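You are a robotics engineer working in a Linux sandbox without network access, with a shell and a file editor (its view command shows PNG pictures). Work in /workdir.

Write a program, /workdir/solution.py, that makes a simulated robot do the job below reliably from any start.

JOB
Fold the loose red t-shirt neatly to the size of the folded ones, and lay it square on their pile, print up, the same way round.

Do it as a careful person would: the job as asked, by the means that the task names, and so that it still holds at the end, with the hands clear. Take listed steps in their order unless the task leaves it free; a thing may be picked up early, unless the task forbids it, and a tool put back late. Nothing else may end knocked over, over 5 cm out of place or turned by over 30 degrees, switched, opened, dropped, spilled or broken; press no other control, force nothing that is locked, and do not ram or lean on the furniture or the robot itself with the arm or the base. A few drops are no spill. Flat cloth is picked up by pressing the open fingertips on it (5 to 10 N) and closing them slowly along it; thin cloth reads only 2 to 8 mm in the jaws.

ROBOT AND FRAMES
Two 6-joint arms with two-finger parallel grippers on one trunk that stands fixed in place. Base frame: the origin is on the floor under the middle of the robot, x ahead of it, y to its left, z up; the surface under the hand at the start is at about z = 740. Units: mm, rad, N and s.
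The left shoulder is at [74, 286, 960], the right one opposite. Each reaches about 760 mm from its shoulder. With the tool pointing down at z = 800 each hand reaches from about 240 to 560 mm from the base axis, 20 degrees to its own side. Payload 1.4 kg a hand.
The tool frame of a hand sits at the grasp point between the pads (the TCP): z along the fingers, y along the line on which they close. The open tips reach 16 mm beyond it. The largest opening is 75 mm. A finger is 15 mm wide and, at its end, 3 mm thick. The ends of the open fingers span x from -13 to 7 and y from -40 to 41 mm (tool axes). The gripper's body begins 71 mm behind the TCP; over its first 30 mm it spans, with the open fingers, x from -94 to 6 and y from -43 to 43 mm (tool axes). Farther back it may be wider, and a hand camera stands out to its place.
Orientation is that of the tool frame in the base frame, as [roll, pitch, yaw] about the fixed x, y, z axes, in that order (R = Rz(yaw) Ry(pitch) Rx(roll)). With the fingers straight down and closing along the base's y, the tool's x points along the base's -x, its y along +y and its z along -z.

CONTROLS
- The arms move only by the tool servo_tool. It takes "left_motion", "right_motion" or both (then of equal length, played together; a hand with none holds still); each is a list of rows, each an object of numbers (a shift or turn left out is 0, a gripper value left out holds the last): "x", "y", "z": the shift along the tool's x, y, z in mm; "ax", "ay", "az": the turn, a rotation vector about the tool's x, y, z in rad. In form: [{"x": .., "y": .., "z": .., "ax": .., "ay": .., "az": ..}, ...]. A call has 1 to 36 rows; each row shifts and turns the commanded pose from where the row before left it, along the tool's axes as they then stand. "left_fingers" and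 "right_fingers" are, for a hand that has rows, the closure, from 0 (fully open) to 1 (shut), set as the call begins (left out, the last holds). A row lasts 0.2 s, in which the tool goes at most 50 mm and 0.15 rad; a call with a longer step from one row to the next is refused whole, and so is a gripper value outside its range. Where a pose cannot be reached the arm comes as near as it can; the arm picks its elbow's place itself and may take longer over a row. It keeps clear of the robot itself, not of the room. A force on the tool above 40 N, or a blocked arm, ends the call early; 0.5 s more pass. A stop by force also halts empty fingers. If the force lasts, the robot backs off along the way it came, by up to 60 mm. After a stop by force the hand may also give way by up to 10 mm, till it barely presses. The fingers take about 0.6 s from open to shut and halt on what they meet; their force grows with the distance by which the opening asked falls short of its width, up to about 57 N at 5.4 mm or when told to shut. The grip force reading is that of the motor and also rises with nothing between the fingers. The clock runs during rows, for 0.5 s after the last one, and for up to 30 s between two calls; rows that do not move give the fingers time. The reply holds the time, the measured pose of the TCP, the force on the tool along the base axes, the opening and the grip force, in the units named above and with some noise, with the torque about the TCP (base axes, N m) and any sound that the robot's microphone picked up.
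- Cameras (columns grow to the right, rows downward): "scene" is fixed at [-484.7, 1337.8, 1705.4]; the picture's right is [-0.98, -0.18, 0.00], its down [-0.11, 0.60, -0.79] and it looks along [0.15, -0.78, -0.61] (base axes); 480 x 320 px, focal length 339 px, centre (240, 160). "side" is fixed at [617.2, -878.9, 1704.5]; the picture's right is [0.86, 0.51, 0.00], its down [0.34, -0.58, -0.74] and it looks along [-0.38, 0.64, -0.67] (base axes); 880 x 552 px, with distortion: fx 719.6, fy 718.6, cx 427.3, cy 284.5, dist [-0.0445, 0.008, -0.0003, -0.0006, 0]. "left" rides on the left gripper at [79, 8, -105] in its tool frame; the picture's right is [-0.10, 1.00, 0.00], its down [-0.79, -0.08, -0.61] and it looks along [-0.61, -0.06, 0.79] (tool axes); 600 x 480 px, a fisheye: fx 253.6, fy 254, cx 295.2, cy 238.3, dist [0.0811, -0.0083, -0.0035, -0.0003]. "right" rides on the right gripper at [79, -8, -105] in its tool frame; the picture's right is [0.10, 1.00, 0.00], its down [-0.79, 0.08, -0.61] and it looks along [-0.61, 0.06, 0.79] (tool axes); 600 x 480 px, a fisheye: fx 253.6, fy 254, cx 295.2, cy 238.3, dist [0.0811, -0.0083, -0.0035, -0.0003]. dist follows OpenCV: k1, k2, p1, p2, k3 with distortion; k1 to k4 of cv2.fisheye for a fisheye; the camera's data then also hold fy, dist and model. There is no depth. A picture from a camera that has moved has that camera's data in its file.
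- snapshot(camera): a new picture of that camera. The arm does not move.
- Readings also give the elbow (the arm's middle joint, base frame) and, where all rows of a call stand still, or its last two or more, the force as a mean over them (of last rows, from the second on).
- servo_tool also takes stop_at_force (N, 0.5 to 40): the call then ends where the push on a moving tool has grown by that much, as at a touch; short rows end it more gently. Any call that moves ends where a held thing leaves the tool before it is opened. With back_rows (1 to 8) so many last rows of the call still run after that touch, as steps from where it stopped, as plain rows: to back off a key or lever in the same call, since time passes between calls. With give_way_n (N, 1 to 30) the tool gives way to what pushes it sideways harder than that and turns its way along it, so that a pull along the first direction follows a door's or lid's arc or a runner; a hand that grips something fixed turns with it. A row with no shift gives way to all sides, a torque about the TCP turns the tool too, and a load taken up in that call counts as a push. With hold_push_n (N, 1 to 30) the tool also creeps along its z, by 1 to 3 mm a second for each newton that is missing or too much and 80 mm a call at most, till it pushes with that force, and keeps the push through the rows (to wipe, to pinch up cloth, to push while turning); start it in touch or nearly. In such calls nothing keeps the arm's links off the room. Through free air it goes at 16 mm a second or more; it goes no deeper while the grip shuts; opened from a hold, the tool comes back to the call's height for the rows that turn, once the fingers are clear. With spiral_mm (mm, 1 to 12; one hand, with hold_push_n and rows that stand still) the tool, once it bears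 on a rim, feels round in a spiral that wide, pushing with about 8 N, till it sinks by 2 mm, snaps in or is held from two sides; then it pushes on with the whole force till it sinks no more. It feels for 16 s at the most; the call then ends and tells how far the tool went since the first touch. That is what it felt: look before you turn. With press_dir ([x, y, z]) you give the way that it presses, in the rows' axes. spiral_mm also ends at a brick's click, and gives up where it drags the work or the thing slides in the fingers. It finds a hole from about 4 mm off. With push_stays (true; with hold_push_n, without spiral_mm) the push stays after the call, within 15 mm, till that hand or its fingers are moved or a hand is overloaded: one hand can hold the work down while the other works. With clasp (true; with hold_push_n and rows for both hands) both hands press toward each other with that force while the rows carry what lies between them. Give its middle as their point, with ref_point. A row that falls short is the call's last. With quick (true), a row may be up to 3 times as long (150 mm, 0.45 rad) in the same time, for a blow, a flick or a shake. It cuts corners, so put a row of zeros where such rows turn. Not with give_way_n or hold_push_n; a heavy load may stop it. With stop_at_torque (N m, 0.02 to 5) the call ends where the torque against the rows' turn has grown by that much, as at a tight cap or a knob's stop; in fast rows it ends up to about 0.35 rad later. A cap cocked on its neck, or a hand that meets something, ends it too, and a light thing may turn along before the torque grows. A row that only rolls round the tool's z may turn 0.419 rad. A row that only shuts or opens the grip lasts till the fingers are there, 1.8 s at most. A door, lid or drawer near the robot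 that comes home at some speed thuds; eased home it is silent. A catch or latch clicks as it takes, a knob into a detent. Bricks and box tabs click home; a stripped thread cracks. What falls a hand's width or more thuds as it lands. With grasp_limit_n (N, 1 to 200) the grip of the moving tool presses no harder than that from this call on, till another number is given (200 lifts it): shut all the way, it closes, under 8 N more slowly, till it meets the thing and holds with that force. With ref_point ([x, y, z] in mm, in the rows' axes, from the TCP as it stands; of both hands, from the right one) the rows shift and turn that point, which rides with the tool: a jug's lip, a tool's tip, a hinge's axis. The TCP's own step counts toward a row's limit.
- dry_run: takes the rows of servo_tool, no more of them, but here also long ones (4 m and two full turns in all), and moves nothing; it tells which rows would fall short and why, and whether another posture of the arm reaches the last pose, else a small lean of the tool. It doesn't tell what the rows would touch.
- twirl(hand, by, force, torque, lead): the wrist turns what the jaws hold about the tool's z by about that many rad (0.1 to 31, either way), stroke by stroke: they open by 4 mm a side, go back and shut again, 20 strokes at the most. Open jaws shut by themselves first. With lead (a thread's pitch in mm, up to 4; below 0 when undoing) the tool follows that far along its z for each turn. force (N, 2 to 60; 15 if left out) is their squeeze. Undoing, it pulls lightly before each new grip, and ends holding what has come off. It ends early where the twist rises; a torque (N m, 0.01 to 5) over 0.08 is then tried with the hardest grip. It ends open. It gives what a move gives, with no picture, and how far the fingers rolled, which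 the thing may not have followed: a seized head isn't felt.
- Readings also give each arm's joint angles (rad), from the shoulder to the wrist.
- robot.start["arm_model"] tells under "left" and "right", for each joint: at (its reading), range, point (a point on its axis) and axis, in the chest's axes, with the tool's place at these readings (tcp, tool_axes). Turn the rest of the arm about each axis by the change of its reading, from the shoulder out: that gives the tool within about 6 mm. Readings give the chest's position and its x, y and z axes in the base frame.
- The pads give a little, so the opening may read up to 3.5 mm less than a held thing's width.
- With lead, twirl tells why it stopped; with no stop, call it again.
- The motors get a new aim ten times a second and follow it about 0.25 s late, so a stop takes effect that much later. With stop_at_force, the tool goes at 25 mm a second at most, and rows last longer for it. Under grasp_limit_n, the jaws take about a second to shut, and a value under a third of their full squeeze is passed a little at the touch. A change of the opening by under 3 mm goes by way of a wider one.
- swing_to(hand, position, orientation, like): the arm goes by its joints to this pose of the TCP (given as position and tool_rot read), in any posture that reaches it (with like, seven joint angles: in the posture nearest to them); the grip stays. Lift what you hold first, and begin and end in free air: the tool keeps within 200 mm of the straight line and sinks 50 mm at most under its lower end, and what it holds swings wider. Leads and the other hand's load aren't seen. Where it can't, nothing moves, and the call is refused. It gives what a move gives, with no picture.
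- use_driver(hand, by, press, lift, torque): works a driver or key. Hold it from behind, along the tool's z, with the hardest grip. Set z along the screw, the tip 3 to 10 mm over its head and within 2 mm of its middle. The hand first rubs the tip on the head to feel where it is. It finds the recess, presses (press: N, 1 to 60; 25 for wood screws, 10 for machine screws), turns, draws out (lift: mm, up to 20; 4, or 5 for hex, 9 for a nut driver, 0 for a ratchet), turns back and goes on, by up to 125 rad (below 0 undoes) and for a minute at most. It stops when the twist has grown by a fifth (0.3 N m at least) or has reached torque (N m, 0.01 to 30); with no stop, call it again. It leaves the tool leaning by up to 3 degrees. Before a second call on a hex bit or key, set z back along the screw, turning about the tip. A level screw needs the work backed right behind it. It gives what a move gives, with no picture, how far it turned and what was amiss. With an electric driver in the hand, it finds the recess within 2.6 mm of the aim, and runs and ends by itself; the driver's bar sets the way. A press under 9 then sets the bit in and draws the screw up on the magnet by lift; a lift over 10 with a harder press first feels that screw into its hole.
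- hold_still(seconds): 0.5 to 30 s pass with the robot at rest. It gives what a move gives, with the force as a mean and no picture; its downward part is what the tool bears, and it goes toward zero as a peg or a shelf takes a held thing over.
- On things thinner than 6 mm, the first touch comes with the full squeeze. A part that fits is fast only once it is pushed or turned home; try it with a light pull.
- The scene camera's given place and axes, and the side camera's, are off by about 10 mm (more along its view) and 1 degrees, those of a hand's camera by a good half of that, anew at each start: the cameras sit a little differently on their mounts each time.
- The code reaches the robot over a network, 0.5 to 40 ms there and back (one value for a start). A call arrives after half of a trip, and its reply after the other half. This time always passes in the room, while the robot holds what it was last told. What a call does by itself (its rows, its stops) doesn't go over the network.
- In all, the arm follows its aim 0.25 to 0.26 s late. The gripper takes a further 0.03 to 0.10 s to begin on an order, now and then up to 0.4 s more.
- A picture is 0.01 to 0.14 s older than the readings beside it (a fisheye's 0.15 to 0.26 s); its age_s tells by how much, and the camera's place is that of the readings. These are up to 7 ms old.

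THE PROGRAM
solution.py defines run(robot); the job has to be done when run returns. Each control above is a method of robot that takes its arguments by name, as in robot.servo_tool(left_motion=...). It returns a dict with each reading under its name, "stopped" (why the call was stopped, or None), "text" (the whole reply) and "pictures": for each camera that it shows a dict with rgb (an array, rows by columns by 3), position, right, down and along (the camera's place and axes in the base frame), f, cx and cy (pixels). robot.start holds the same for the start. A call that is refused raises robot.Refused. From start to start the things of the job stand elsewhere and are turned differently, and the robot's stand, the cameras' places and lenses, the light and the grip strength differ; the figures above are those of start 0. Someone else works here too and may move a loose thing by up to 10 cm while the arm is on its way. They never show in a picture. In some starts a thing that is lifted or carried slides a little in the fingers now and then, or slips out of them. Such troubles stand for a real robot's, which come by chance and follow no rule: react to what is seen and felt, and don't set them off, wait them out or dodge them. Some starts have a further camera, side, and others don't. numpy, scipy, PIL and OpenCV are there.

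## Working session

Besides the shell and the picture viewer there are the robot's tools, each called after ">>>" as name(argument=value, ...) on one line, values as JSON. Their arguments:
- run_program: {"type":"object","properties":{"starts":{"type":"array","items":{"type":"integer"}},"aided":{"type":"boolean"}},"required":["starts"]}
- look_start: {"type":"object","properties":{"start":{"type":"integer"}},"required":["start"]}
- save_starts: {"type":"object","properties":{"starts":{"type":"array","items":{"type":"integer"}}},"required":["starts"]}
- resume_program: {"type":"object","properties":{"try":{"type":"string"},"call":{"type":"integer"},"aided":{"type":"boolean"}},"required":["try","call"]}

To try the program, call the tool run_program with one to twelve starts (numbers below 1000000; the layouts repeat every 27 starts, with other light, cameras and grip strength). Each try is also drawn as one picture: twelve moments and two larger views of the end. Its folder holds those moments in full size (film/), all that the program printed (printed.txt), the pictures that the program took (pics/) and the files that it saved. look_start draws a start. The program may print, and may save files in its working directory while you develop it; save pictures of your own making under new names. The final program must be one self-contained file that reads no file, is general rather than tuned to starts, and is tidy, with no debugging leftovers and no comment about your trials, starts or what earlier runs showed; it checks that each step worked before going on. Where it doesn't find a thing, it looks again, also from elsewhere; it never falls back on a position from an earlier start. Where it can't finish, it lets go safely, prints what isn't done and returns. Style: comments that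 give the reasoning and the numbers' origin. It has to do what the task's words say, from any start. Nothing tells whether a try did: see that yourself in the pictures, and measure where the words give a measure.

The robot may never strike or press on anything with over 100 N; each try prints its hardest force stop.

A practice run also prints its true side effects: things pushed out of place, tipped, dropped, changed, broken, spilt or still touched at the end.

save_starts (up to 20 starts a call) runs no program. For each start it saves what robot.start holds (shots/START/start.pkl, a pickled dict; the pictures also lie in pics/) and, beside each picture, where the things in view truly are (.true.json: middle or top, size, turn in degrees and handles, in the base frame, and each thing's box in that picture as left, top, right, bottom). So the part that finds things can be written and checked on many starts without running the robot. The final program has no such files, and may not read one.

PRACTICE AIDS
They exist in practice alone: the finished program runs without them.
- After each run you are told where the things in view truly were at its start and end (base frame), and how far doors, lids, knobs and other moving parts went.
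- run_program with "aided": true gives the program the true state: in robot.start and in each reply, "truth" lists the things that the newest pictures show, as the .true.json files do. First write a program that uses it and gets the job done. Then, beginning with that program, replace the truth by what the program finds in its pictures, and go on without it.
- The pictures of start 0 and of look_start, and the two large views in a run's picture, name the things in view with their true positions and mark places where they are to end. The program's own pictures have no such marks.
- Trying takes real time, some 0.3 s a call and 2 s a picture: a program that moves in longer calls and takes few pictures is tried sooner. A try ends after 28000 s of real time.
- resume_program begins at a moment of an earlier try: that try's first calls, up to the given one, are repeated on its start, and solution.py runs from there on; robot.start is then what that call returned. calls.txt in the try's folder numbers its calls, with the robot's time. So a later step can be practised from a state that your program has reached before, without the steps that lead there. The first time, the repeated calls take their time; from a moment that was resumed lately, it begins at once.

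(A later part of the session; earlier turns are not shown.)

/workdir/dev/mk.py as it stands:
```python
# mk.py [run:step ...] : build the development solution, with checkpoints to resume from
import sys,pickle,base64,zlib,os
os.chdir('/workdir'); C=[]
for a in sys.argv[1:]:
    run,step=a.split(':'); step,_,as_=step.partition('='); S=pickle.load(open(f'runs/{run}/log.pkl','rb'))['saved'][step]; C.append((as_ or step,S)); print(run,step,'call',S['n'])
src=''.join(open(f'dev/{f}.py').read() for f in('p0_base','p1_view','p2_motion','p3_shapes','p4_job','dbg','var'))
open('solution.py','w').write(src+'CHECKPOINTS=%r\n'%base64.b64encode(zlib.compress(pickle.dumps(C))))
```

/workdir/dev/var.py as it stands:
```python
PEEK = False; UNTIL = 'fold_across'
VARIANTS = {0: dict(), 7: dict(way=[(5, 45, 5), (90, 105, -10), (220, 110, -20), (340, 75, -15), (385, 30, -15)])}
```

View /workdir/view/a.png

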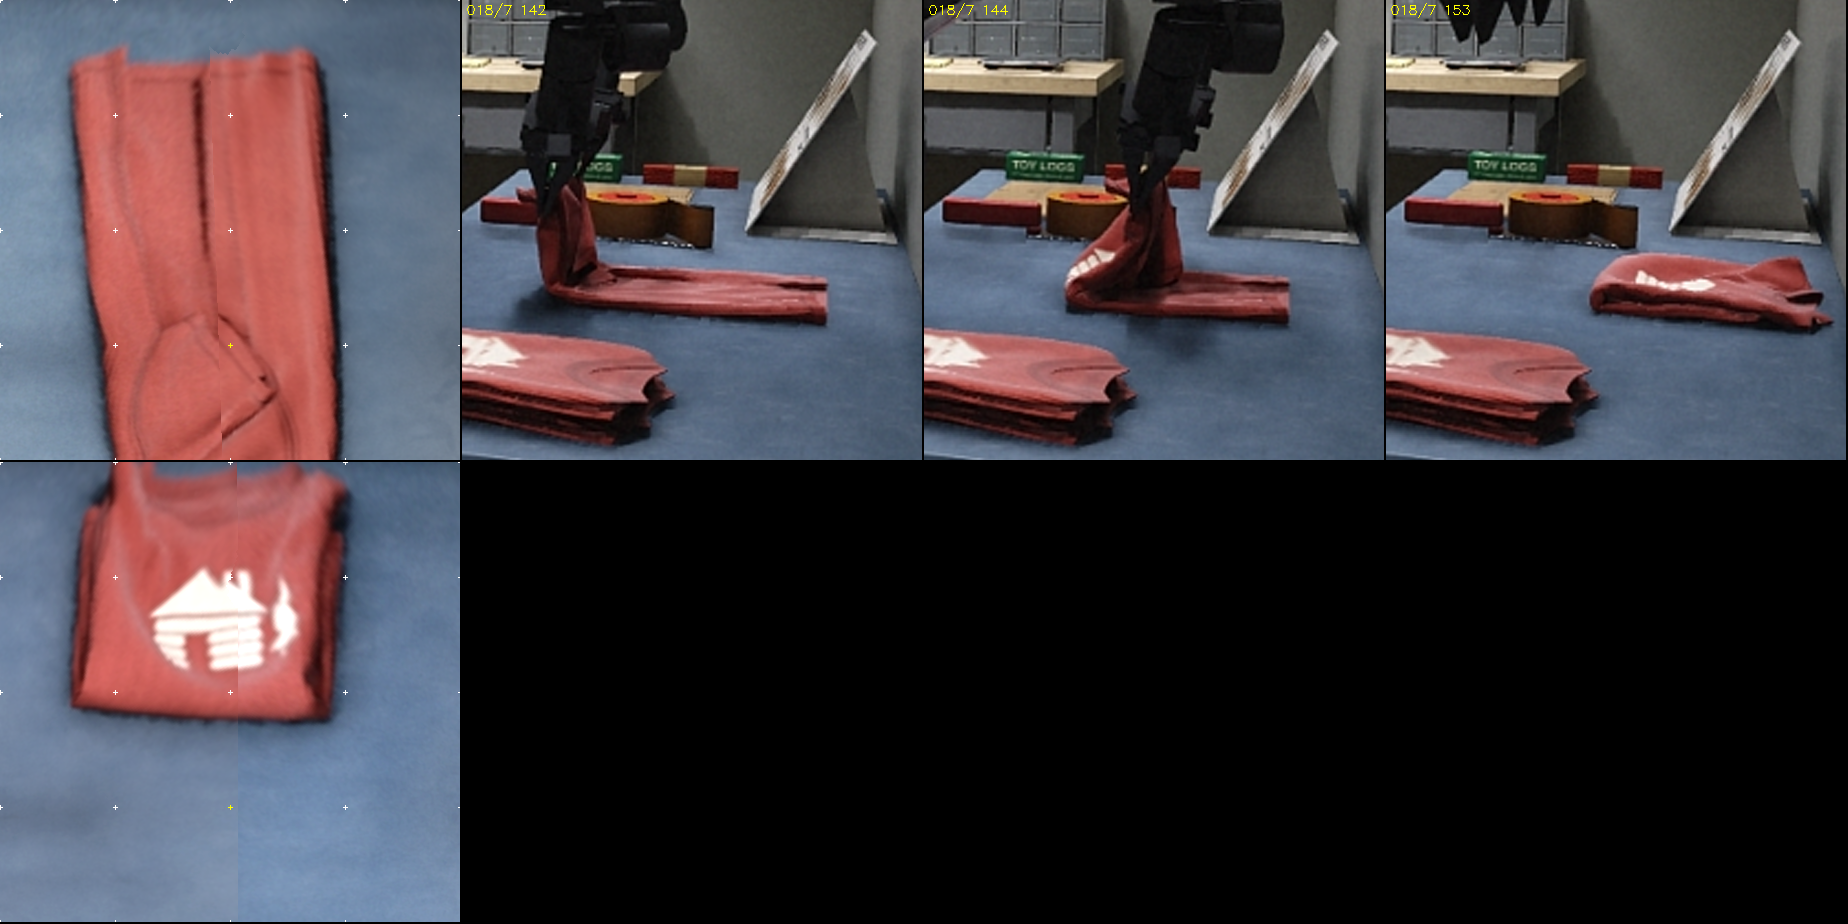

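```bash
cd /workdir; ls; ls dev; wc -l dev/p*.py dev/dbg.py dev/var.py dev/mk.py; cat dev/p0_base.py
```

```text
dev
pics
runs
shots
solution.py
start0
view
aid.py
ba.py
c1.py
crop.py
dbg.py
e1.py
e2.py
e3.py
e4.py
e5.py
e6.py
e7.py
fake.py
fake2.py
fit1.py
flap.py
geo.py
lay.py
ld.py
lib0.py
m1.py
mk.py
osheet.py
p0_base.py
p1_view.py
p2_motion.py
p3_shapes.py
p4_job.py
pnp.pkl
pnp.py
sheet.py
show.py
sides.py
tags.py
tanch.py
tcal.py
tfit.py
tpat.py
tr.py
var.py
  151 dev/p0_base.py
  273 dev/p1_view.py
  175 dev/p2_motion.py
   79 dev/p3_shapes.py
  254 dev/p4_job.py
   70 dev/pnp.py
   87 dev/dbg.py
    2 dev/var.py
    7 dev/mk.py
 1098 total
import time

import cv2
import numpy as np
from scipy.spatial import ConvexHull, cKDTree
from scipy.spatial.transform import Rotation

HANDS = ("left", "right")
SIDE = {"left": 1.0, "right": -1.0}     # sign of each arm's y
TABLE = 740.0                           # height of the table top
TIP = np.array([-3.0, 0.0, 16.0])       # middle between the ends of the fingers, in tool axes
OPEN = 75.0                             # largest opening of the jaws
UP = np.array([0.0, 0.0, 1.0])


# ---------------------------------------------------------------- geometry

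def turn(vector):
    return cv2.Rodrigues(np.asarray(vector, float))[0]


def turn_of(R):
    return Rotation.from_matrix(R).as_rotvec()


def unit(v):
    v = np.asarray(v, float)
    return v / np.maximum(np.linalg.norm(v, axis=-1, keepdims=True), 1e-9)


def heading(degrees):
    return np.array([np.cos(np.radians(degrees)), np.sin(np.radians(degrees))])


def bearing(v):
    return float(np.degrees(np.arctan2(v[1], v[0])))


def wrap(degrees):
    return (degrees + 180.0) % 360.0 - 180.0


def at(xy, height):
    return np.array([xy[0], xy[1], TABLE + height], float)


def down(yaw=0.0, tilt=0.0):
    """Fingers down and closing across the yaw; tilt swings their ends toward the yaw."""
    return turn(UP * np.radians(yaw)) @ turn([0, -np.radians(tilt), 0]) @ np.diag([-1.0, 1.0, -1.0])


def lean(R, toward, degrees):
    """R with the fingers' ends swung toward a level direction."""
    return turn(np.cross(unit([toward[0], toward[1], 0.0]), UP) * np.radians(degrees)) @ R


def blend(a, b, t):
    """The pose a share t of the way from a to b."""
    return a[0] + (b[0] - a[0]) * t, a[1] @ turn(turn_of(a[1].T @ b[1]) * t)


class Frame:
    """Level axes: u along the angle, v to its left."""

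    def __init__(self, origin, angle):
        self.origin, self.angle = np.array(origin, float), float(angle)
        self.u, self.v = heading(angle), heading(angle + 90)

    def __call__(self, u, v):
        return self.origin + np.multiply.outer(u, self.u) + np.multiply.outer(v, self.v)

    def local(self, points):
        return (np.asarray(points)[..., :2] - self.origin) @ np.array([self.u, self.v]).T


# ---------------------------------------------------------------- the arms' geometry

class Arm:
    """One arm's kinematics, with the errors of its joint readings and of its camera's mount."""

    # Expected size of the errors: six joint zeros (rad), sag of the three pitch joints
    # (rad per N m), turn (rad) and shift (mm) of the camera on the hand, shift (mm) of the whole arm.
    SPREAD = np.r_[[0.008] * 3, [0.04] * 3, [0.002] * 3, [0.012] * 3, [4.0] * 3, [8.0] * 3]

    def __init__(self, model, chest):
        self.used = used = [i for i, axis in enumerate(model["axis"]) if np.any(axis)]
        self.q0 = np.array(model["at"])[used]
        self.axis = unit(np.array(model["axis"])[used])
        self.point = P = np.array(model["point"])[used] + chest
        self.range = np.array(model["range"])[used]
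        self.tcp, self.R0 = np.array(model["tcp"]) + chest, np.array(model["tool_axes"]).T
        self.base = P[0, :2]
        wrist = P[5] + self.axis[5] * ((P[4] - P[5]) @ self.axis[5])    # where the last two axes meet
        self.wrist = self.R0.T @ (wrist - self.tcp)
        self.links = [np.linalg.norm(P[1, :2] - self.base), np.linalg.norm(P[2] - P[1]),
                      np.linalg.norm(P[3] - P[2]), np.linalg.norm(wrist - P[3])]
        self.bend0 = self.q0[3] - self.posture(self.tcp, self.R0)[1]
        self.error = np.zeros(len(self.SPREAD))

    def chain(self, q):
        """TCP, tool axes, and every joint's point and axis at these angles."""
        R, t, points, axes = np.eye(3), np.zeros(3), [], []
        for axis, point, angle in zip(self.axis, self.point, q - self.q0):
            points.append(R @ point + t)
            axes.append(R @ axis)
            step = turn(axis * angle)
            t, R = t + R @ (point - step @ point), R @ step
        return R @ self.tcp + t, R @ self.R0, np.array(points), np.array(axes)

    def angles(self, tcp, R, q):
        """The joint angles near q that give this pose."""
        for _ in range(12):
            p, Q, points, axes = self.chain(q)
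            miss = np.r_[tcp - p, 200 * turn_of(R @ Q.T)]
            if np.abs(miss).max() < 0.5:
                break
            J = np.vstack([np.cross(axes, p - points).T, 200 * axes.T])
            q = q + np.clip(np.linalg.solve(J.T @ J + 20 * np.eye(6), J.T @ miss), -0.5, 0.5)
        return q

    def correction(self, q, error=None):
        """Shift of the TCP and turn of the hand from where they are read to where they are."""
        error = self.error if error is None else error
        p, R, points, axes = self.chain(q)
        # Rough masses (kg) of upper arm, forearm, wrist and hand; the fitted sag takes up their scale.
        masses = ((0.7, (points[1] + points[2]) / 2), (0.8, (points[2] + points[3]) / 2), (0.4, points[4]), (0.8, points[5]))
        torque = [sum(np.cross(c - points[j], -UP) @ axes[j] * m * 0.0098 for m, c in masses[j - 1:]) for j in (1, 2, 3)]
        p2, R2 = self.chain(q + error[:6] + np.r_[0, error[6:9] * torque, 0, 0])[:2]
        return p2 - p + error[15:], R2 @ R.T

    def posture(self, tcp, R):
        """Shoulder-to-wrist span, wrist bend and hand roll that this pose asks for."""
        offset, upper, fore, last = self.links
        c = tcp + R @ self.wrist
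        out = np.append(unit(c[:2] - self.base), 0.0)
        pitch = np.arctan2(R[:, 2] @ out, -R[2, 2])
        r = np.linalg.norm(c[:2] - self.base) - offset - last * np.sin(pitch)
        h = c[2] + last * np.cos(pitch) - self.point[1, 2]
        span = np.hypot(r, h)
        rise = np.arctan2(h, r) - np.arccos(np.clip((fore**2 + span**2 - upper**2) / (2 * fore * span), -1, 1))
        hinge = out * np.cos(pitch) + UP * np.sin(pitch)
        return span, rise - pitch, np.arctan2(hinge @ R[:, 1], -hinge @ R[:, 0])

    def lean_needed(self, tip, R):
        """Least outward lean (degrees) that keeps the elbow and the wrist off their limits."""
        for degrees in range(0, 80, 2):
            Q = lean(R, tip[:2] - self.base, degrees)
            span, bend, _ = self.posture(tip - Q @ TIP, Q)
            if span < self.links[1] + self.links[2] - 12 and abs(bend + self.bend0) < self.range[3, 1] - 0.05:
                return degrees
        return 80
```

```bash
cd /workdir; cat dev/p1_view.py
```

```text
# ---------------------------------------------------------------- pictures

RED = 0.15          # (R - G) / (R + G) is about 0.35 on the shirts and below 0 on the table
CLOTH = 5.5         # height at which the outline of flat cloth is seen
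APEX = np.array([5.5, 2.1, 16.0])   # the corner of a finger's end that its camera sees (y from the jaw's face)
# A finger's cross-sections as (z, x from, x to, thickness); they fix what it hides.
FINGER = ((16, -13, 5, 3), (-20, -22, 6, 14), (-55, -40, 6, 34), (-75, -40, 6, 34))


class View:
    """A hand camera's picture with the readings that go with it."""

    def __init__(self, hand, arm, picture, reading):
        self.hand, self.arm, self.lens = hand, arm, picture
        self.rgb = picture["rgb"]
        self.q = np.array(reading[hand + "_joint angles"])[arm.used]
        self.tcp = np.array(reading[hand + "_position"], float)
        self.tool = Rotation.from_euler("xyz", reading[hand + "_tool_rot"]).as_matrix()
        self.gap = reading[hand + "_finger_gap"]
        axes = Rotation.from_matrix(np.array([picture[k] for k in ("right", "down", "along")]).T).as_matrix()
        self.mount = self.tool.T @ (np.asarray(picture["position"]) - self.tcp), self.tool.T @ axes
        self.own = np.zeros(6)          # what this one picture is off by beyond the arm's errors
        self.place()
        colour = cv2.GaussianBlur(self.rgb.astype(np.float32), (0, 0), 0.9)
        r, g, b = cv2.split(colour)
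        self.red = (r - g) / (r + g + 14)
        self.blue = (b - r) / (b + r + 14)
        self.light = g

    def mounted(self, error):
        return self.mount[0] + error[12:15], turn(error[9:12]) @ self.mount[1]

    def pose(self, error=None):
        error = self.arm.error if error is None else error
        shift, rotation = self.arm.correction(self.q, error)
        position, axes = self.mounted(error)
        tool = rotation @ self.tool
        return self.tcp + shift + tool @ position + self.own[3:], turn(self.own[:3]) @ tool @ axes

    def place(self):
        self.position, self.axes = self.pose()

    def pixels(self, rays):
        """Fisheye projection of directions in camera axes."""
        k, across = self.lens["dist"], np.hypot(rays[..., 0], rays[..., 1]) + 1e-9
        t = np.minimum(np.arctan2(across, rays[..., 2]), 1.5)
        scale = t * (1 + t**2 * (k[0] + t**2 * (k[1] + t**2 * (k[2] + t**2 * k[3])))) / across
        return np.stack([self.lens["cx"] + self.lens["f"] * scale * rays[..., 0],
                         self.lens["cy"] + self.lens["fy"] * scale * rays[..., 1]], -1)

    def rays(self, pixels):
        k = self.lens["dist"]
        a = (pixels - [self.lens["cx"], self.lens["cy"]]) / [self.lens["f"], self.lens["fy"]]
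        t = bent = np.linalg.norm(a, axis=-1, keepdims=True) + 1e-9
        for _ in range(8):
            t = bent / (1 + t**2 * (k[0] + t**2 * (k[1] + t**2 * (k[2] + t**2 * k[3]))))
        return np.concatenate([a * np.sin(t) / bent, np.cos(t)], -1)

    def project(self, points):
        return self.pixels((points - self.position) @ self.axes)

    def ground(self, rays, height):
        """Where rays (camera axes) meet the level plane at this height over the table."""
        d = rays @ self.axes.T
        return self.position[:2] + d[..., :2] * ((TABLE + height - self.position[2]) / np.minimum(d[..., 2], -1e-3))[..., None]

    def on_hand(self, points, error=None):
        """Pixels of points given in tool axes."""
        position, axes = self.mounted(self.arm.error if error is None else error)
        return self.pixels((points - position) @ axes)

    def unhidden(self):
        """Mask of the pixels inside the lens's circle that the hand itself does not cover."""
        hidden = np.zeros(self.rgb.shape[:2], np.uint8)
        for side in (-1, 1):
            corners = [[x, side * (self.gap / 2 + y), z] for z, x0, x1, w in FINGER for x in (x0, x1) for y in (0, w)]
            cv2.fillConvexPoly(hidden, cv2.convexHull(self.on_hand(np.array(corners, float)).astype(np.int32)), 1)
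        top = int(self.on_hand(np.array([6.0, 0.0, -55.0]))[1])
        hidden[top:] = 1
        margin = 5 if self.arm.error.any() else 13      # the camera's mount is 10 px off until calibrated
        hidden = cv2.dilate(hidden, cv2.getStructuringElement(cv2.MORPH_ELLIPSE, (2 * margin + 1,) * 2))
        lens = np.zeros_like(hidden)
        cv2.circle(lens, (int(self.lens["cx"]), int(self.lens["cy"])), 292, 1, -1)
        lens[:3] = lens[:, :3] = lens[:, -3:] = 0
        return (lens > 0) & (hidden == 0)

    def edges(self):
        """Rays to the red's border, rays a pixel farther out, and whether table (else print) lies there."""
        def sample(image, p):
            return cv2.remap(image.astype(np.float32), p[None].astype(np.float32), None, cv2.INTER_LINEAR)[0]
        mask = cv2.morphologyEx((self.red > RED).astype(np.uint8), cv2.MORPH_OPEN, np.ones((3, 3), np.uint8))
        found = [c[::2, 0] for c in cv2.findContours(mask, cv2.RETR_LIST, cv2.CHAIN_APPROX_NONE)[0] if len(c) > 12]
        p = np.vstack(found + [np.zeros((1, 2))]).astype(float)
        smooth = cv2.GaussianBlur(np.clip(self.red, -0.1, 0.4), (0, 0), 1.3)
        out = -unit(np.c_[sample(cv2.Sobel(smooth, -1, 1, 0), p), sample(cv2.Sobel(smooth, -1, 0, 1), p)])
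        inner, outer = sample(self.red, p - 3 * out), sample(self.red, p + 3 * out)
        for _ in range(2):      # slide each point to where the redness is halfway between its sides
            slope = np.maximum(sample(self.red, p - out) - sample(self.red, p + out), 0.04) / 2
            p += out * np.clip((sample(self.red, p) - (inner + outer) / 2) / slope, -1, 1)[:, None]
        lighter = sample(self.light, p + 2 * out) / (sample(self.light, p - 3 * out) + 1)
        table = (sample(self.blue, p + 4 * out) > 0.03) & (sample(self.light, p + 4 * out) > 18)
        white = ~table & (lighter > 1.5) & (sample(self.light, p + 2 * out) > 110)
        keep = (table | white) & (inner > RED + 0.03) & (sample(self.unhidden(), p) > 0.99) & (sample(self.blue, p - 3 * out) < 0)
        return self.rays(p[keep]), self.rays((p + out)[keep]), table[keep]


def fingertips(views):
    """Pixels of both fingers' ends. Only the fingers stay dark in every one of a hand's pictures."""
    bright = np.max([v.rgb.max(2) for v in views], 0).astype(np.float32)
    tips = []
    for side in (-1, 1):
        x, y = views[0].on_hand(APEX * [1, side, 1] + [0, side * views[0].gap / 2, 0]).astype(int)
        window = bright[y - 30:y + 45, x - 35:x + 35]
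        dark = (window < (np.percentile(window, 8) + np.median(window[:12])) / 2).astype(np.uint8)
        _, label, stats, _ = cv2.connectedComponentsWithStats(dark)
        rows, columns = np.nonzero(label == 1 + np.argmax(stats[1:, cv2.CC_STAT_AREA]))
        end = rows <= rows.min() + 2
        tips.append([x - 35 + columns[end].mean(), y - 30 + rows.min() - 0.5])
    return np.array(tips)


def calibrate(views, arms, region):
    """Fit the arms' errors so that all pictures put the shirt's outline and print in the same place.

    Returns each picture's median misfit in mm."""
    size = len(Arm.SPREAD)
    first = {hand: i * size for i, hand in enumerate(HANDS)}
    spread = np.r_[Arm.SPREAD, Arm.SPREAD, np.tile([0.003] * 3 + [0.7] * 3, len(views))]
    edges = [v.edges() for v in views]
    seen = {hand: fingertips([v for v in views if v.hand == hand]) for hand in HANDS}
    for gate in (45, 35, 25, 18, 12, 8, 6, 4, 4, 3, 3):
        state = np.r_[arms["left"].error, arms["right"].error, np.concatenate([v.own for v in views])]
        H, g = np.diag(spread**-2), -state / spread**2
        clouds = []
        for i, (view, (rays, beyond, table)) in enumerate(zip(views, edges)):
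            # How the camera turns and shifts with each unknown.
            moves = np.zeros((6, len(state)))
            moves[:, 2 * size + 6 * i:2 * size + 6 * i + 6] = np.eye(6)
            for k, step in enumerate(np.diag(Arm.SPREAD * 0.05)):
                position, axes = view.pose(view.arm.error + step)
                moves[:, first[view.hand] + k] = np.r_[turn_of(axes @ view.axes.T), position - view.position] / step[k]
            # The hands are read right to a few millimetres, whatever their turn.
            arm_only = moves.copy()
            arm_only[:, 2 * size:] = arm_only[:, first[view.hand] + 9:first[view.hand] + 15] = 0
            shift = view.arm.correction(view.q)[0]
            J = arm_only[3:] + np.cross(arm_only[:3].T, view.tcp + shift - view.position).T
            H += J.T @ J * 0.05
            g -= J.T @ shift * 0.05
            p = view.ground(rays, CLOTH)
            reach = np.c_[p - view.position[:2], np.full(len(p), TABLE + CLOTH - view.position[2])]
            use = (np.linalg.norm(reach[:, :2], axis=1) < -1.6 * reach[:, 2]) & region(p, gate + 15) & (table | (gate <= 8))
            along = view.ground(unit(rays + 0.004 * np.cross(rays, unit(beyond - rays))), CLOTH) - p
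            normal = unit(along[:, ::-1] * [1, -1])
            pixel = ((view.ground(beyond, CLOTH) - p) * normal).sum(1)
            normal *= np.sign(pixel)[:, None]
            parallax = (reach[:, :2] * normal).sum(1) / -reach[:, 2]
            lifted = np.c_[normal, parallax]
            J = np.c_[np.cross(reach, lifted), lifted]
            clouds.append([x[use] for x in (p, normal, table, J, pixel, parallax)] + [moves])
        keys = [np.c_[p, gate * 1.5 * normal, 1e3 * table] for p, normal, table, *_ in clouds]
        misfits = [[] for _ in views]
        for b, (pb, nb, _, Jb, sb, hb, mb) in enumerate(clouds):
            tree = cKDTree(keys[b])
            for a, (pa, na, table, Ja, sa, ha, ma) in enumerate(clouds):
                if a == b or min(len(pa), len(pb)) < 20:
                    continue
                distance, j = tree.query(keys[a], distance_upper_bound=gate + 2)
                i = np.nonzero(np.isfinite(distance))[0]
                j = j[i]
                miss = ((pa[i] - pb[j]) * unit(na[i] + nb[j])).sum(1)
                # Folded edges stand up to 10 mm higher than flat ones, so unlike viewing angles count less.
                noise = 0.3 + 0.25 * (sa[i]**2 + sb[j]**2) + (np.where(table[i], 4, 1) * (ha[i] - hb[j]))**2 + (gate / 4)**2 * (gate > 4)
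                weight = 0.3 / len(views) / (noise + miss**2)
                J, moves = np.c_[Ja[i], -Jb[j]], np.vstack([ma, mb])
                H += moves.T @ (J.T * weight @ J) @ moves
                g -= moves.T @ (J.T @ (weight * miss))
                misfits[a].append(np.abs(miss))
        for hand in HANDS:
            view = next(v for v in views if v.hand == hand)
            ends = np.array([APEX * [1, side, 1] + [0, side * view.gap / 2, 0] for side in (-1, 1)])
            now = view.on_hand(ends).ravel()
            J = np.zeros((4, len(state)))
            for k, step in enumerate(np.diag(Arm.SPREAD * 0.05)):
                J[:, first[hand] + k] = (view.on_hand(ends, view.arm.error + step).ravel() - now) / step[k]
            H += J.T @ J
            g += J.T @ (seen[hand].ravel() - now)
        state += np.linalg.solve(H, g)
        for hand in HANDS:
            arms[hand].error = state[first[hand]:first[hand] + size].copy()
        for view, own in zip(views, state[2 * size:].reshape(-1, 6)):
            view.own = own.copy()
            view.place()
    return [np.median(np.concatenate(m + [[9.0]])) for m in misfits]


GRID = 2.0                                              # mm per cell of the plan of the table
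PLAN_X, PLAN_Y = np.arange(80, 900, GRID), np.arange(-760, 640, GRID)


def densify(polygon, spacing=3.0):
    """Evenly spaced points of a closed anticlockwise polygon, and its outward normals there."""
    closed = np.vstack([polygon, polygon[:1]])
    length = np.r_[0, np.cumsum(np.linalg.norm(np.diff(closed, axis=0), axis=1))]
    s = np.arange(0, length[-1], spacing)
    points = np.c_[np.interp(s, length, closed[:, 0]), np.interp(s, length, closed[:, 1])]
    along = unit(np.roll(points, -2, 0) - np.roll(points, 2, 0))
    return points, along[:, ::-1] * [1, -1]


class Patch:
    """One connected red area on the table: its outline, and the cells of white print in it."""

    def __init__(self, contour, white, known):
        corner = [PLAN_X[0], PLAN_Y[0]]
        polygon = contour[:, 0, ::-1] * GRID + corner
        if cv2.contourArea(polygon.astype(np.float32), oriented=True) < 0:
            polygon = polygon[::-1]
        points, self.normals = densify(np.mean([np.roll(polygon, k, 0) for k in (-1, 0, 1)], 0))
        self.points = points + self.normals * GRID / 2       # contours run through the border cells' middles
        inside = cv2.drawContours(np.zeros(white.shape, np.uint8), [contour], -1, 1, -1)
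        cells = np.argwhere(inside) * GRID + corner
        self.area, self.centre = len(cells) * GRID**2, cells.mean(0)
        # White specks along the outline are glare on its edge, not print.
        self.print = np.argwhere(cv2.erode(inside, np.ones((7, 7), np.uint8)) & white) * GRID + corner
        beyond = np.clip((self.points + 8 * self.normals - corner) / GRID, 0, np.array(white.shape) - 1).astype(int)
        self.seen = known[beyond[:, 0], beyond[:, 1]]        # false where the outline is only the end of the view

    def farthest(self, direction):
        reach = self.points @ unit(direction)
        return self.points[reach > reach.max() - 1.5].mean(0)

    def depth(self, point):
        """Distance of a point from the outline, positive inside."""
        return cv2.pointPolygonTest(self.points.astype(np.float32), (float(point[0]), float(point[1])), True)


def plan(views, height):
    """Masks over the plan's cells at this height: red, bare table, white print, and seen at all."""
    cells = np.stack(np.meshgrid(PLAN_X, PLAN_Y, [TABLE + height], indexing="ij"), -1)[:, :, 0]
    red, table, white, known = np.zeros((4,) + cells.shape[:2], bool)
    for view in views:
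        pixels = view.project(cells).astype(np.float32)
        redness, blueness, light, free = (cv2.remap(image.astype(np.float32), pixels, None, cv2.INTER_LINEAR)
                                          for image in (view.red, view.blue, view.light, view.unhidden()))
        free = (free > 0.99) & (np.linalg.norm(cells[..., :2] - view.position[:2], axis=-1) < 2.2 * (view.position[2] - TABLE))
        is_red, is_blue = free & (redness > RED), free & (redness < RED) & (blueness > 0.05)
        if not is_red.any() or not is_blue.any():
            continue
        red |= is_red
        white |= free & ~is_red & (blueness < 0.05) & (light > 1.6 * np.median(light[is_red]))
        table |= is_blue & (light > 0.4 * np.median(light[is_blue]))
        known |= free
    return red, table, white, known


def patches(views, height=CLOTH):
    """The red areas that the views show, largest first, as seen at this height over the table."""
    red, table, white, known = plan(views, height)
    # A raised edge hides the table behind it from one side only: what any view shows as table is table.
    cloth, kernel = (red & ~table).astype(np.uint8), np.ones((3, 3), np.uint8)
    cloth = cv2.morphologyEx(cv2.morphologyEx(cloth, cv2.MORPH_CLOSE, kernel), cv2.MORPH_OPEN, kernel)
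    contours = cv2.findContours(cloth, cv2.RETR_EXTERNAL, cv2.CHAIN_APPROX_NONE)[0]
    found = [Patch(c, white, known) for c in contours if cv2.contourArea(c) * GRID**2 > 4000]
    return sorted(found, key=lambda patch: -patch.area)


def front_edge(views):
    """The x at which the table top begins."""
    table = cv2.morphologyEx(plan(views, 0.0)[1].astype(np.uint8), cv2.MORPH_OPEN, np.ones((7, 7), np.uint8))
    table = table[:, np.abs(PLAN_Y) < 400]
    return float(np.percentile(PLAN_X[np.argmax(table[:, table.any(0)], 0)], 30))
```

```bash
cd /workdir; cat dev/p2_motion.py
```

```text
# ---------------------------------------------------------------- moving the hands

class Trouble(Exception):
    """A step did not work."""


class Hands:
    """Moves of both arms. A pose is (point between the fingers' ends, tool axes), as they truly stand."""

    HOVER = 14.0        # height over the cloth's support from which a hand feels its way down
    TRAVEL = 75.0       # height of the fingertips on the way; the tape gun is 58 mm high
    SQUEEZE = 25        # N; holds the shirt's weight many times over

    def __init__(self, robot):
        self.robot, self.reading = robot, dict(robot.start)
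        chest = np.array(robot.start["chest position"])
        self.arms = {hand: Arm(robot.start["arm_model"][hand], chest) for hand in HANDS}
        self.sent, self.aim = {}, {}        # the commanded pose as the robot reckons it, and in truth
        for hand in HANDS:
            self.adopt(hand, self.read(hand))

    def angles(self, hand):
        return np.array(self.reading[hand + "_joint angles"])[self.arms[hand].used]

    def read(self, hand):
        return np.array(self.reading[hand + "_position"], float), Rotation.from_euler("xyz", self.reading[hand + "_tool_rot"]).as_matrix()

    def corrected(self, hand, pose):
        shift, rotation = self.arms[hand].correction(self.angles(hand))
        return pose[0] + shift + rotation @ pose[1] @ TIP, rotation @ pose[1]

    def tip(self, hand):
        return self.corrected(hand, self.read(hand))[0]

    def holds(self, hand):
        """Shut jaws read under 1 mm when empty."""
        return 1.0 < self.reading[hand + "_finger_gap"] < 20

    def adopt(self, hand, sent):
        self.sent[hand], self.aim[hand] = sent, self.corrected(hand, sent)

    def believe(self, hand, tip):
        """Take the command to stand at this point: pressing moves it by an amount that is not told."""
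        self.adopt(hand, (self.sent[hand][0] + tip - self.aim[hand][0], self.sent[hand][1]))

    def servo(self, rows, gap, options):
        arguments = dict(options)
        for hand in rows:
            arguments[hand + "_motion"] = [dict(zip(("x", "y", "z", "ax", "ay", "az"), map(float, row))) for row in rows[hand]]
            opening = gap.get(hand) if isinstance(gap, dict) else gap
            if opening is not None:
                arguments[hand + "_fingers"] = float(1 - opening / OPEN)
        self.reading.update(self.robot.servo_tool(**arguments))
        if self.reading["stopped"] or "out of reach" in self.reading["text"]:
            for hand in rows:
                self.adopt(hand, self.read(hand))
            raise Trouble("a move was cut short: %s" % (self.reading["stopped"] or "out of reach"))

    def stay(self, hands, rows=1, gap=None, **options):
        self.servo({hand: np.zeros((rows, 6)) for hand in hands}, gap, options)

    def commands(self, hand, path):
        """The poses to command for a path: leaned outward where reach asks for it, with the arm's errors undone."""
        arm, q, poses = self.arms[hand], self.angles(hand), [self.sent[hand]]
        index = np.arange(len(path))
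        leans = (np.array([arm.lean_needed(tip, R) for tip, R in path]) - 4 * np.abs(index - index[:, None])).max(1)
        for (tip, R), degrees in zip(path, leans):
            R = lean(R, tip[:2] - arm.base, degrees)
            q = arm.angles(tip - R @ TIP, R, q)
            shift, rotation = arm.correction(q)
            poses.append((tip - R @ TIP - shift, rotation.T @ R))
        return poses

    def follow(self, paths, gap=None, step=46.0, **options):
        """Take the hands along their paths, in step with each other, at most step mm a row."""
        count = max(len(path) for path in paths.values())
        paths = {hand: self.commands(hand, path + path[-1:] * (count - len(path))) for hand, path in paths.items()}
        cost = np.max([[max(np.linalg.norm(b[0] - a[0]) / step, np.linalg.norm(turn_of(a[1].T @ b[1])) / 0.14, 1e-3)
                        for a, b in zip(path, path[1:])] for path in paths.values()], 0)
        total = np.r_[0, np.cumsum(cost)]
        marks = np.interp(np.linspace(0, total[-1], int(np.ceil(total[-1])) + 1)[1:], total, np.arange(count + 1))
        for first in range(0, len(marks), 36):
            rows = {hand: [] for hand in paths}
            for hand, path in paths.items():
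                for mark in marks[first:first + 36]:
                    i = min(int(mark), count - 1)
                    (p0, R0), (p1, R1) = self.sent[hand], blend(path[i], path[i + 1], mark - i)
                    rows[hand].append(np.r_[R0.T @ (p1 - p0), turn_of(R0.T @ R1)])
                    self.sent[hand] = p1, R1
            self.servo(rows, gap, options)
        for hand in paths:
            self.adopt(hand, self.sent[hand])

    def move(self, goals, **options):
        """Straight moves through a list of poses for each hand; axes left out stay as they are."""
        paths = {}
        for hand, poses in goals.items():
            paths[hand], last = [], self.aim[hand]
            for tip, R in poses:
                pose = np.array(tip, float), last[1] if R is None else R
                paths[hand] += [blend(last, pose, t) for t in (0.25, 0.5, 0.75, 1.0)]
                last = pose
        self.follow(paths, **options)

    def travel(self, goals, gap=None, clear=0.0):
        """Go to poses by way of a height that clears everything on the table."""
        level = TABLE + clear + self.TRAVEL
        raised = lambda tip: np.r_[tip[:2], max(tip[2], level)]
        self.move({hand: [(raised(self.aim[hand][0]), None), (raised(tip), R), (tip, R)] for hand, (tip, R) in goals.items()}, gap=gap)

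    def settle(self, goals, within=2.5):
        """Joint friction leaves a hand some millimetres off: command the rest."""
        for _ in range(3):
            misses = {hand: tip - self.tip(hand) for hand, tip in goals.items()}
            if max(np.abs(miss * [1, 1, 0.6]).max() for miss in misses.values()) < within:
                break
            self.follow({hand: [(self.aim[hand][0] + 0.85 * miss, self.aim[hand][1])] for hand, miss in misses.items()})

    def upright(self, hand, xy, yaw, height=0.0):
        """The steepest tool that reaches a spot with both fingertips level, closing as nearly across yaw as may be."""
        arm = self.arms[hand]
        outward = bearing(xy - arm.base)
        off = wrap(yaw - outward)
        if abs(off) > 110:      # the hand rolls 118 degrees either way, and the jaws are alike turned half round
            off = wrap(off + 180)
        for share in (1.0, 0.8, 0.6, 0.4, 0.2, 0.0):
            for tilt in range(0, 42 if share < 0.5 else 26, 2):
                R = down(outward + off * share, tilt if abs(off * share) < 90 else -tilt)
                if not any(arm.lean_needed(at(xy, height + z), R) for z in (-15, 30)):
                    return R
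        raise Trouble("the %s hand does not reach %s" % (hand, np.round(xy)))

    def touch(self, spots, gap, force, height=0.0):
        """Set the fingertips down on spots (hand: point, axes) and press."""
        self.travel({hand: (at(xy, height + self.HOVER + 3), R) for hand, (xy, R) in spots.items()}, gap, height)
        self.settle({hand: at(xy, height + self.HOVER) for hand, (xy, R) in spots.items()})
        self.stay(spots, 8, hold_push_n=force)

    def lift_off(self, hands, by):
        """End a press and rise; the command then lies about 10 mm under the cloth."""
        for hand in hands:
            self.believe(hand, np.r_[self.aim[hand][0][:2], self.tip(hand)[2] - 10])
        self.move({hand: [(self.aim[hand][0] + UP * (by + 10), None)] for hand in hands}, step=25)
        for hand in hands:
            self.believe(hand, self.tip(hand) + UP * 3)

    def pinch(self, spots, gap, force=5, height=0.0):
        """Pinch up the cloth at spots. Returns the hands that hold nothing."""
        self.touch(spots, gap, force, height)
        self.stay(spots, gap=0, hold_push_n=force, grasp_limit_n=self.SQUEEZE)
        self.lift_off(spots, 12)
        return [hand for hand in spots if not self.holds(hand)]

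    def wipe(self, track, force, stops=(0.2, 0.55, 1.0), step=20.0):
        """Slide pressing hands along track(t), t from 0 to 1, making up at each stop what they lag."""
        lead = {hand: self.aim[hand][0][:2] - xy for hand, (xy, R) in track(0.0).items()}
        lag = {hand: xy - self.tip(hand)[:2] for hand, (xy, R) in track(0.0).items()}
        for t0, t1 in zip((0.0,) + stops, stops):
            paths = {hand: [] for hand in lead}
            for share in np.linspace(0, 1, 6)[1:]:
                for hand, (xy, R) in track(t0 + (t1 - t0) * share).items():
                    paths[hand].append((np.r_[xy + lead[hand] + lag[hand] * min(1, 2 * share), self.aim[hand][0][2]], R))
            self.follow(paths, step=step, hold_push_n=force)
            for hand, (xy, R) in track(t1).items():
                lead[hand], lag[hand] = lead[hand] + lag[hand], xy - self.tip(hand)[:2]

    def look(self, hands=HANDS):
        time.sleep(0.4)     # a picture is up to 0.26 s old, and the arm has to be at rest in it
        views = []
        for hand in hands:
            self.reading.update(self.robot.snapshot(camera=hand))
            views.append(View(hand, self.arms[hand], self.reading["pictures"][hand], self.reading))
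        return views
```

```bash
cd /workdir; cat dev/p3_shapes.py
```

```text
# ---------------------------------------------------------------- shapes

# Half the outline of the flat shirt in mm, measured in pictures of it: u runs from the hem to
# the neck, where it is 0. Neck, collar tip, shoulder, cuff's top and bottom, armpit, hem corner.
HALF = np.array([(1, 0), (4, 30), (15, 54), (2, 72), (-11, 100), (-30, 150), (-52, 200), (-88, 265),
                 (-181, 210), (-171, 175), (-420, 175)], float)
CUFF, ARMPIT, HEM = HALF[7], HALF[9], HALF[10]
PATTERN, PATTERN_NORMALS = densify(np.vstack([HALF, HALF[:0:-1] * [1, -1]]))


def align(points, normals, model, model_normals, frame, gates):
    """Move a frame till a model outline, given in it, lies on observed outline points.

    Returns the frame and how many millimetres of the model's outline are matched."""
    for gate in gates:
        tree = cKDTree(np.c_[frame.local(points), 1.2 * gate * normals @ np.array([frame.u, frame.v]).T])
        distance, nearest = tree.query(np.c_[model, 1.2 * gate * model_normals], distance_upper_bound=gate)
        i = np.nonzero(np.isfinite(distance))[0]
        if len(i) < 12:
            return frame, 0.0
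        p, n = model[i], model_normals[i]
        middle = p.mean(0)
        miss = ((frame.local(points[nearest[i]]) - p) * n).sum(1)
        J = np.c_[n, (p - middle)[:, 0] * n[:, 1] - (p - middle)[:, 1] * n[:, 0]]
        weight = 1 / (1 + (4 * miss / gate)**2)
        du, dv, angle = np.linalg.solve(J.T * weight @ J + np.diag([0.3, 0.3, 1000]), J.T @ (weight * miss))
        frame = Frame(Frame(frame(*(middle + [du, dv])), frame.angle + np.degrees(angle))(*-middle), frame.angle + np.degrees(angle))
    return frame, 3.0 * np.sum(np.abs(miss) < 5)


def fit_shirt(patch, frame, part=lambda u, v: u < np.inf, gates=(60, 45, 35, 25, 18, 12, 10, 10)):
    """The frame of the pattern, or of a part of it, that lies best on a patch's outline."""
    use = part(*PATTERN.T)
    return align(patch.points[patch.seen], patch.normals[patch.seen], PATTERN[use], PATTERN_NORMALS[use], frame, gates)


def find_shirt(patch):
    """The pattern's frame, whichever way the shirt lies: folded-over parts simply find no match."""
    guesses = (Frame(patch.centre - heading(angle) * HEM[0] * 0.45, angle) for angle in range(0, 360, 20))
    return max((fit_shirt(patch, guess) for guess in guesses), key=lambda fit: fit[1])


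def straight_edge(patch, frame, side, span):
    """The straight stretch of outline that faces side (u, v), within a span across that way.

    Returns a frame on the line, its u pointing outward."""
    out = Frame(frame.origin, frame.angle + bearing(side))
    points, across = out.local(patch.points), frame.local(patch.points) @ np.abs(side[::-1])
    points = points[patch.seen & (patch.normals @ out.u > 0.75) & (across > span[0]) & (across < span[1])]
    if len(points) < 10:
        raise Trouble("an edge of the shirt is not to be seen")
    weight = 1.0 * (points[:, 0] > np.percentile(points[:, 0], 80) - 60)
    for _ in range(8):
        slope, offset = np.polyfit(points[:, 1], points[:, 0], 1, w=weight)
        weight = 1 / np.hypot(1, (points[:, 0] - offset - slope * points[:, 1]) / 2)
    middle = np.median(points[:, 1])
    return Frame(out(offset + slope * middle, middle), out.angle - np.degrees(np.arctan(slope)))


def mirrored(point, line):
    """A point's image in the line through a frame's origin across its u."""
    return point - 2 * line.local(point)[0] * line.u


def rectangle(patch, toward):
    """Centre frame, length and width of the box round a patch, its u the side nearest to a bearing."""
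    def spans(angle):
        return np.percentile(Frame((0, 0), angle).local(patch.points), (4, 96), axis=0)
    angle = min(toward + np.arange(-45, 45, 0.5), key=lambda a: np.prod(np.diff(spans(a), axis=0)))
    low, high = spans(angle)
    return Frame(Frame((0, 0), angle)(*(low + high) / 2), angle), *(high - low)


def between(a, b, t, pivot):
    """The frame a share t of the way from a to b, with its point pivot going straight."""
    angle = a.angle + wrap(b.angle - a.angle) * t
    return Frame(Frame(a(*pivot) + (b(*pivot) - a(*pivot)) * t, angle)(*-np.array(pivot)), angle)
```

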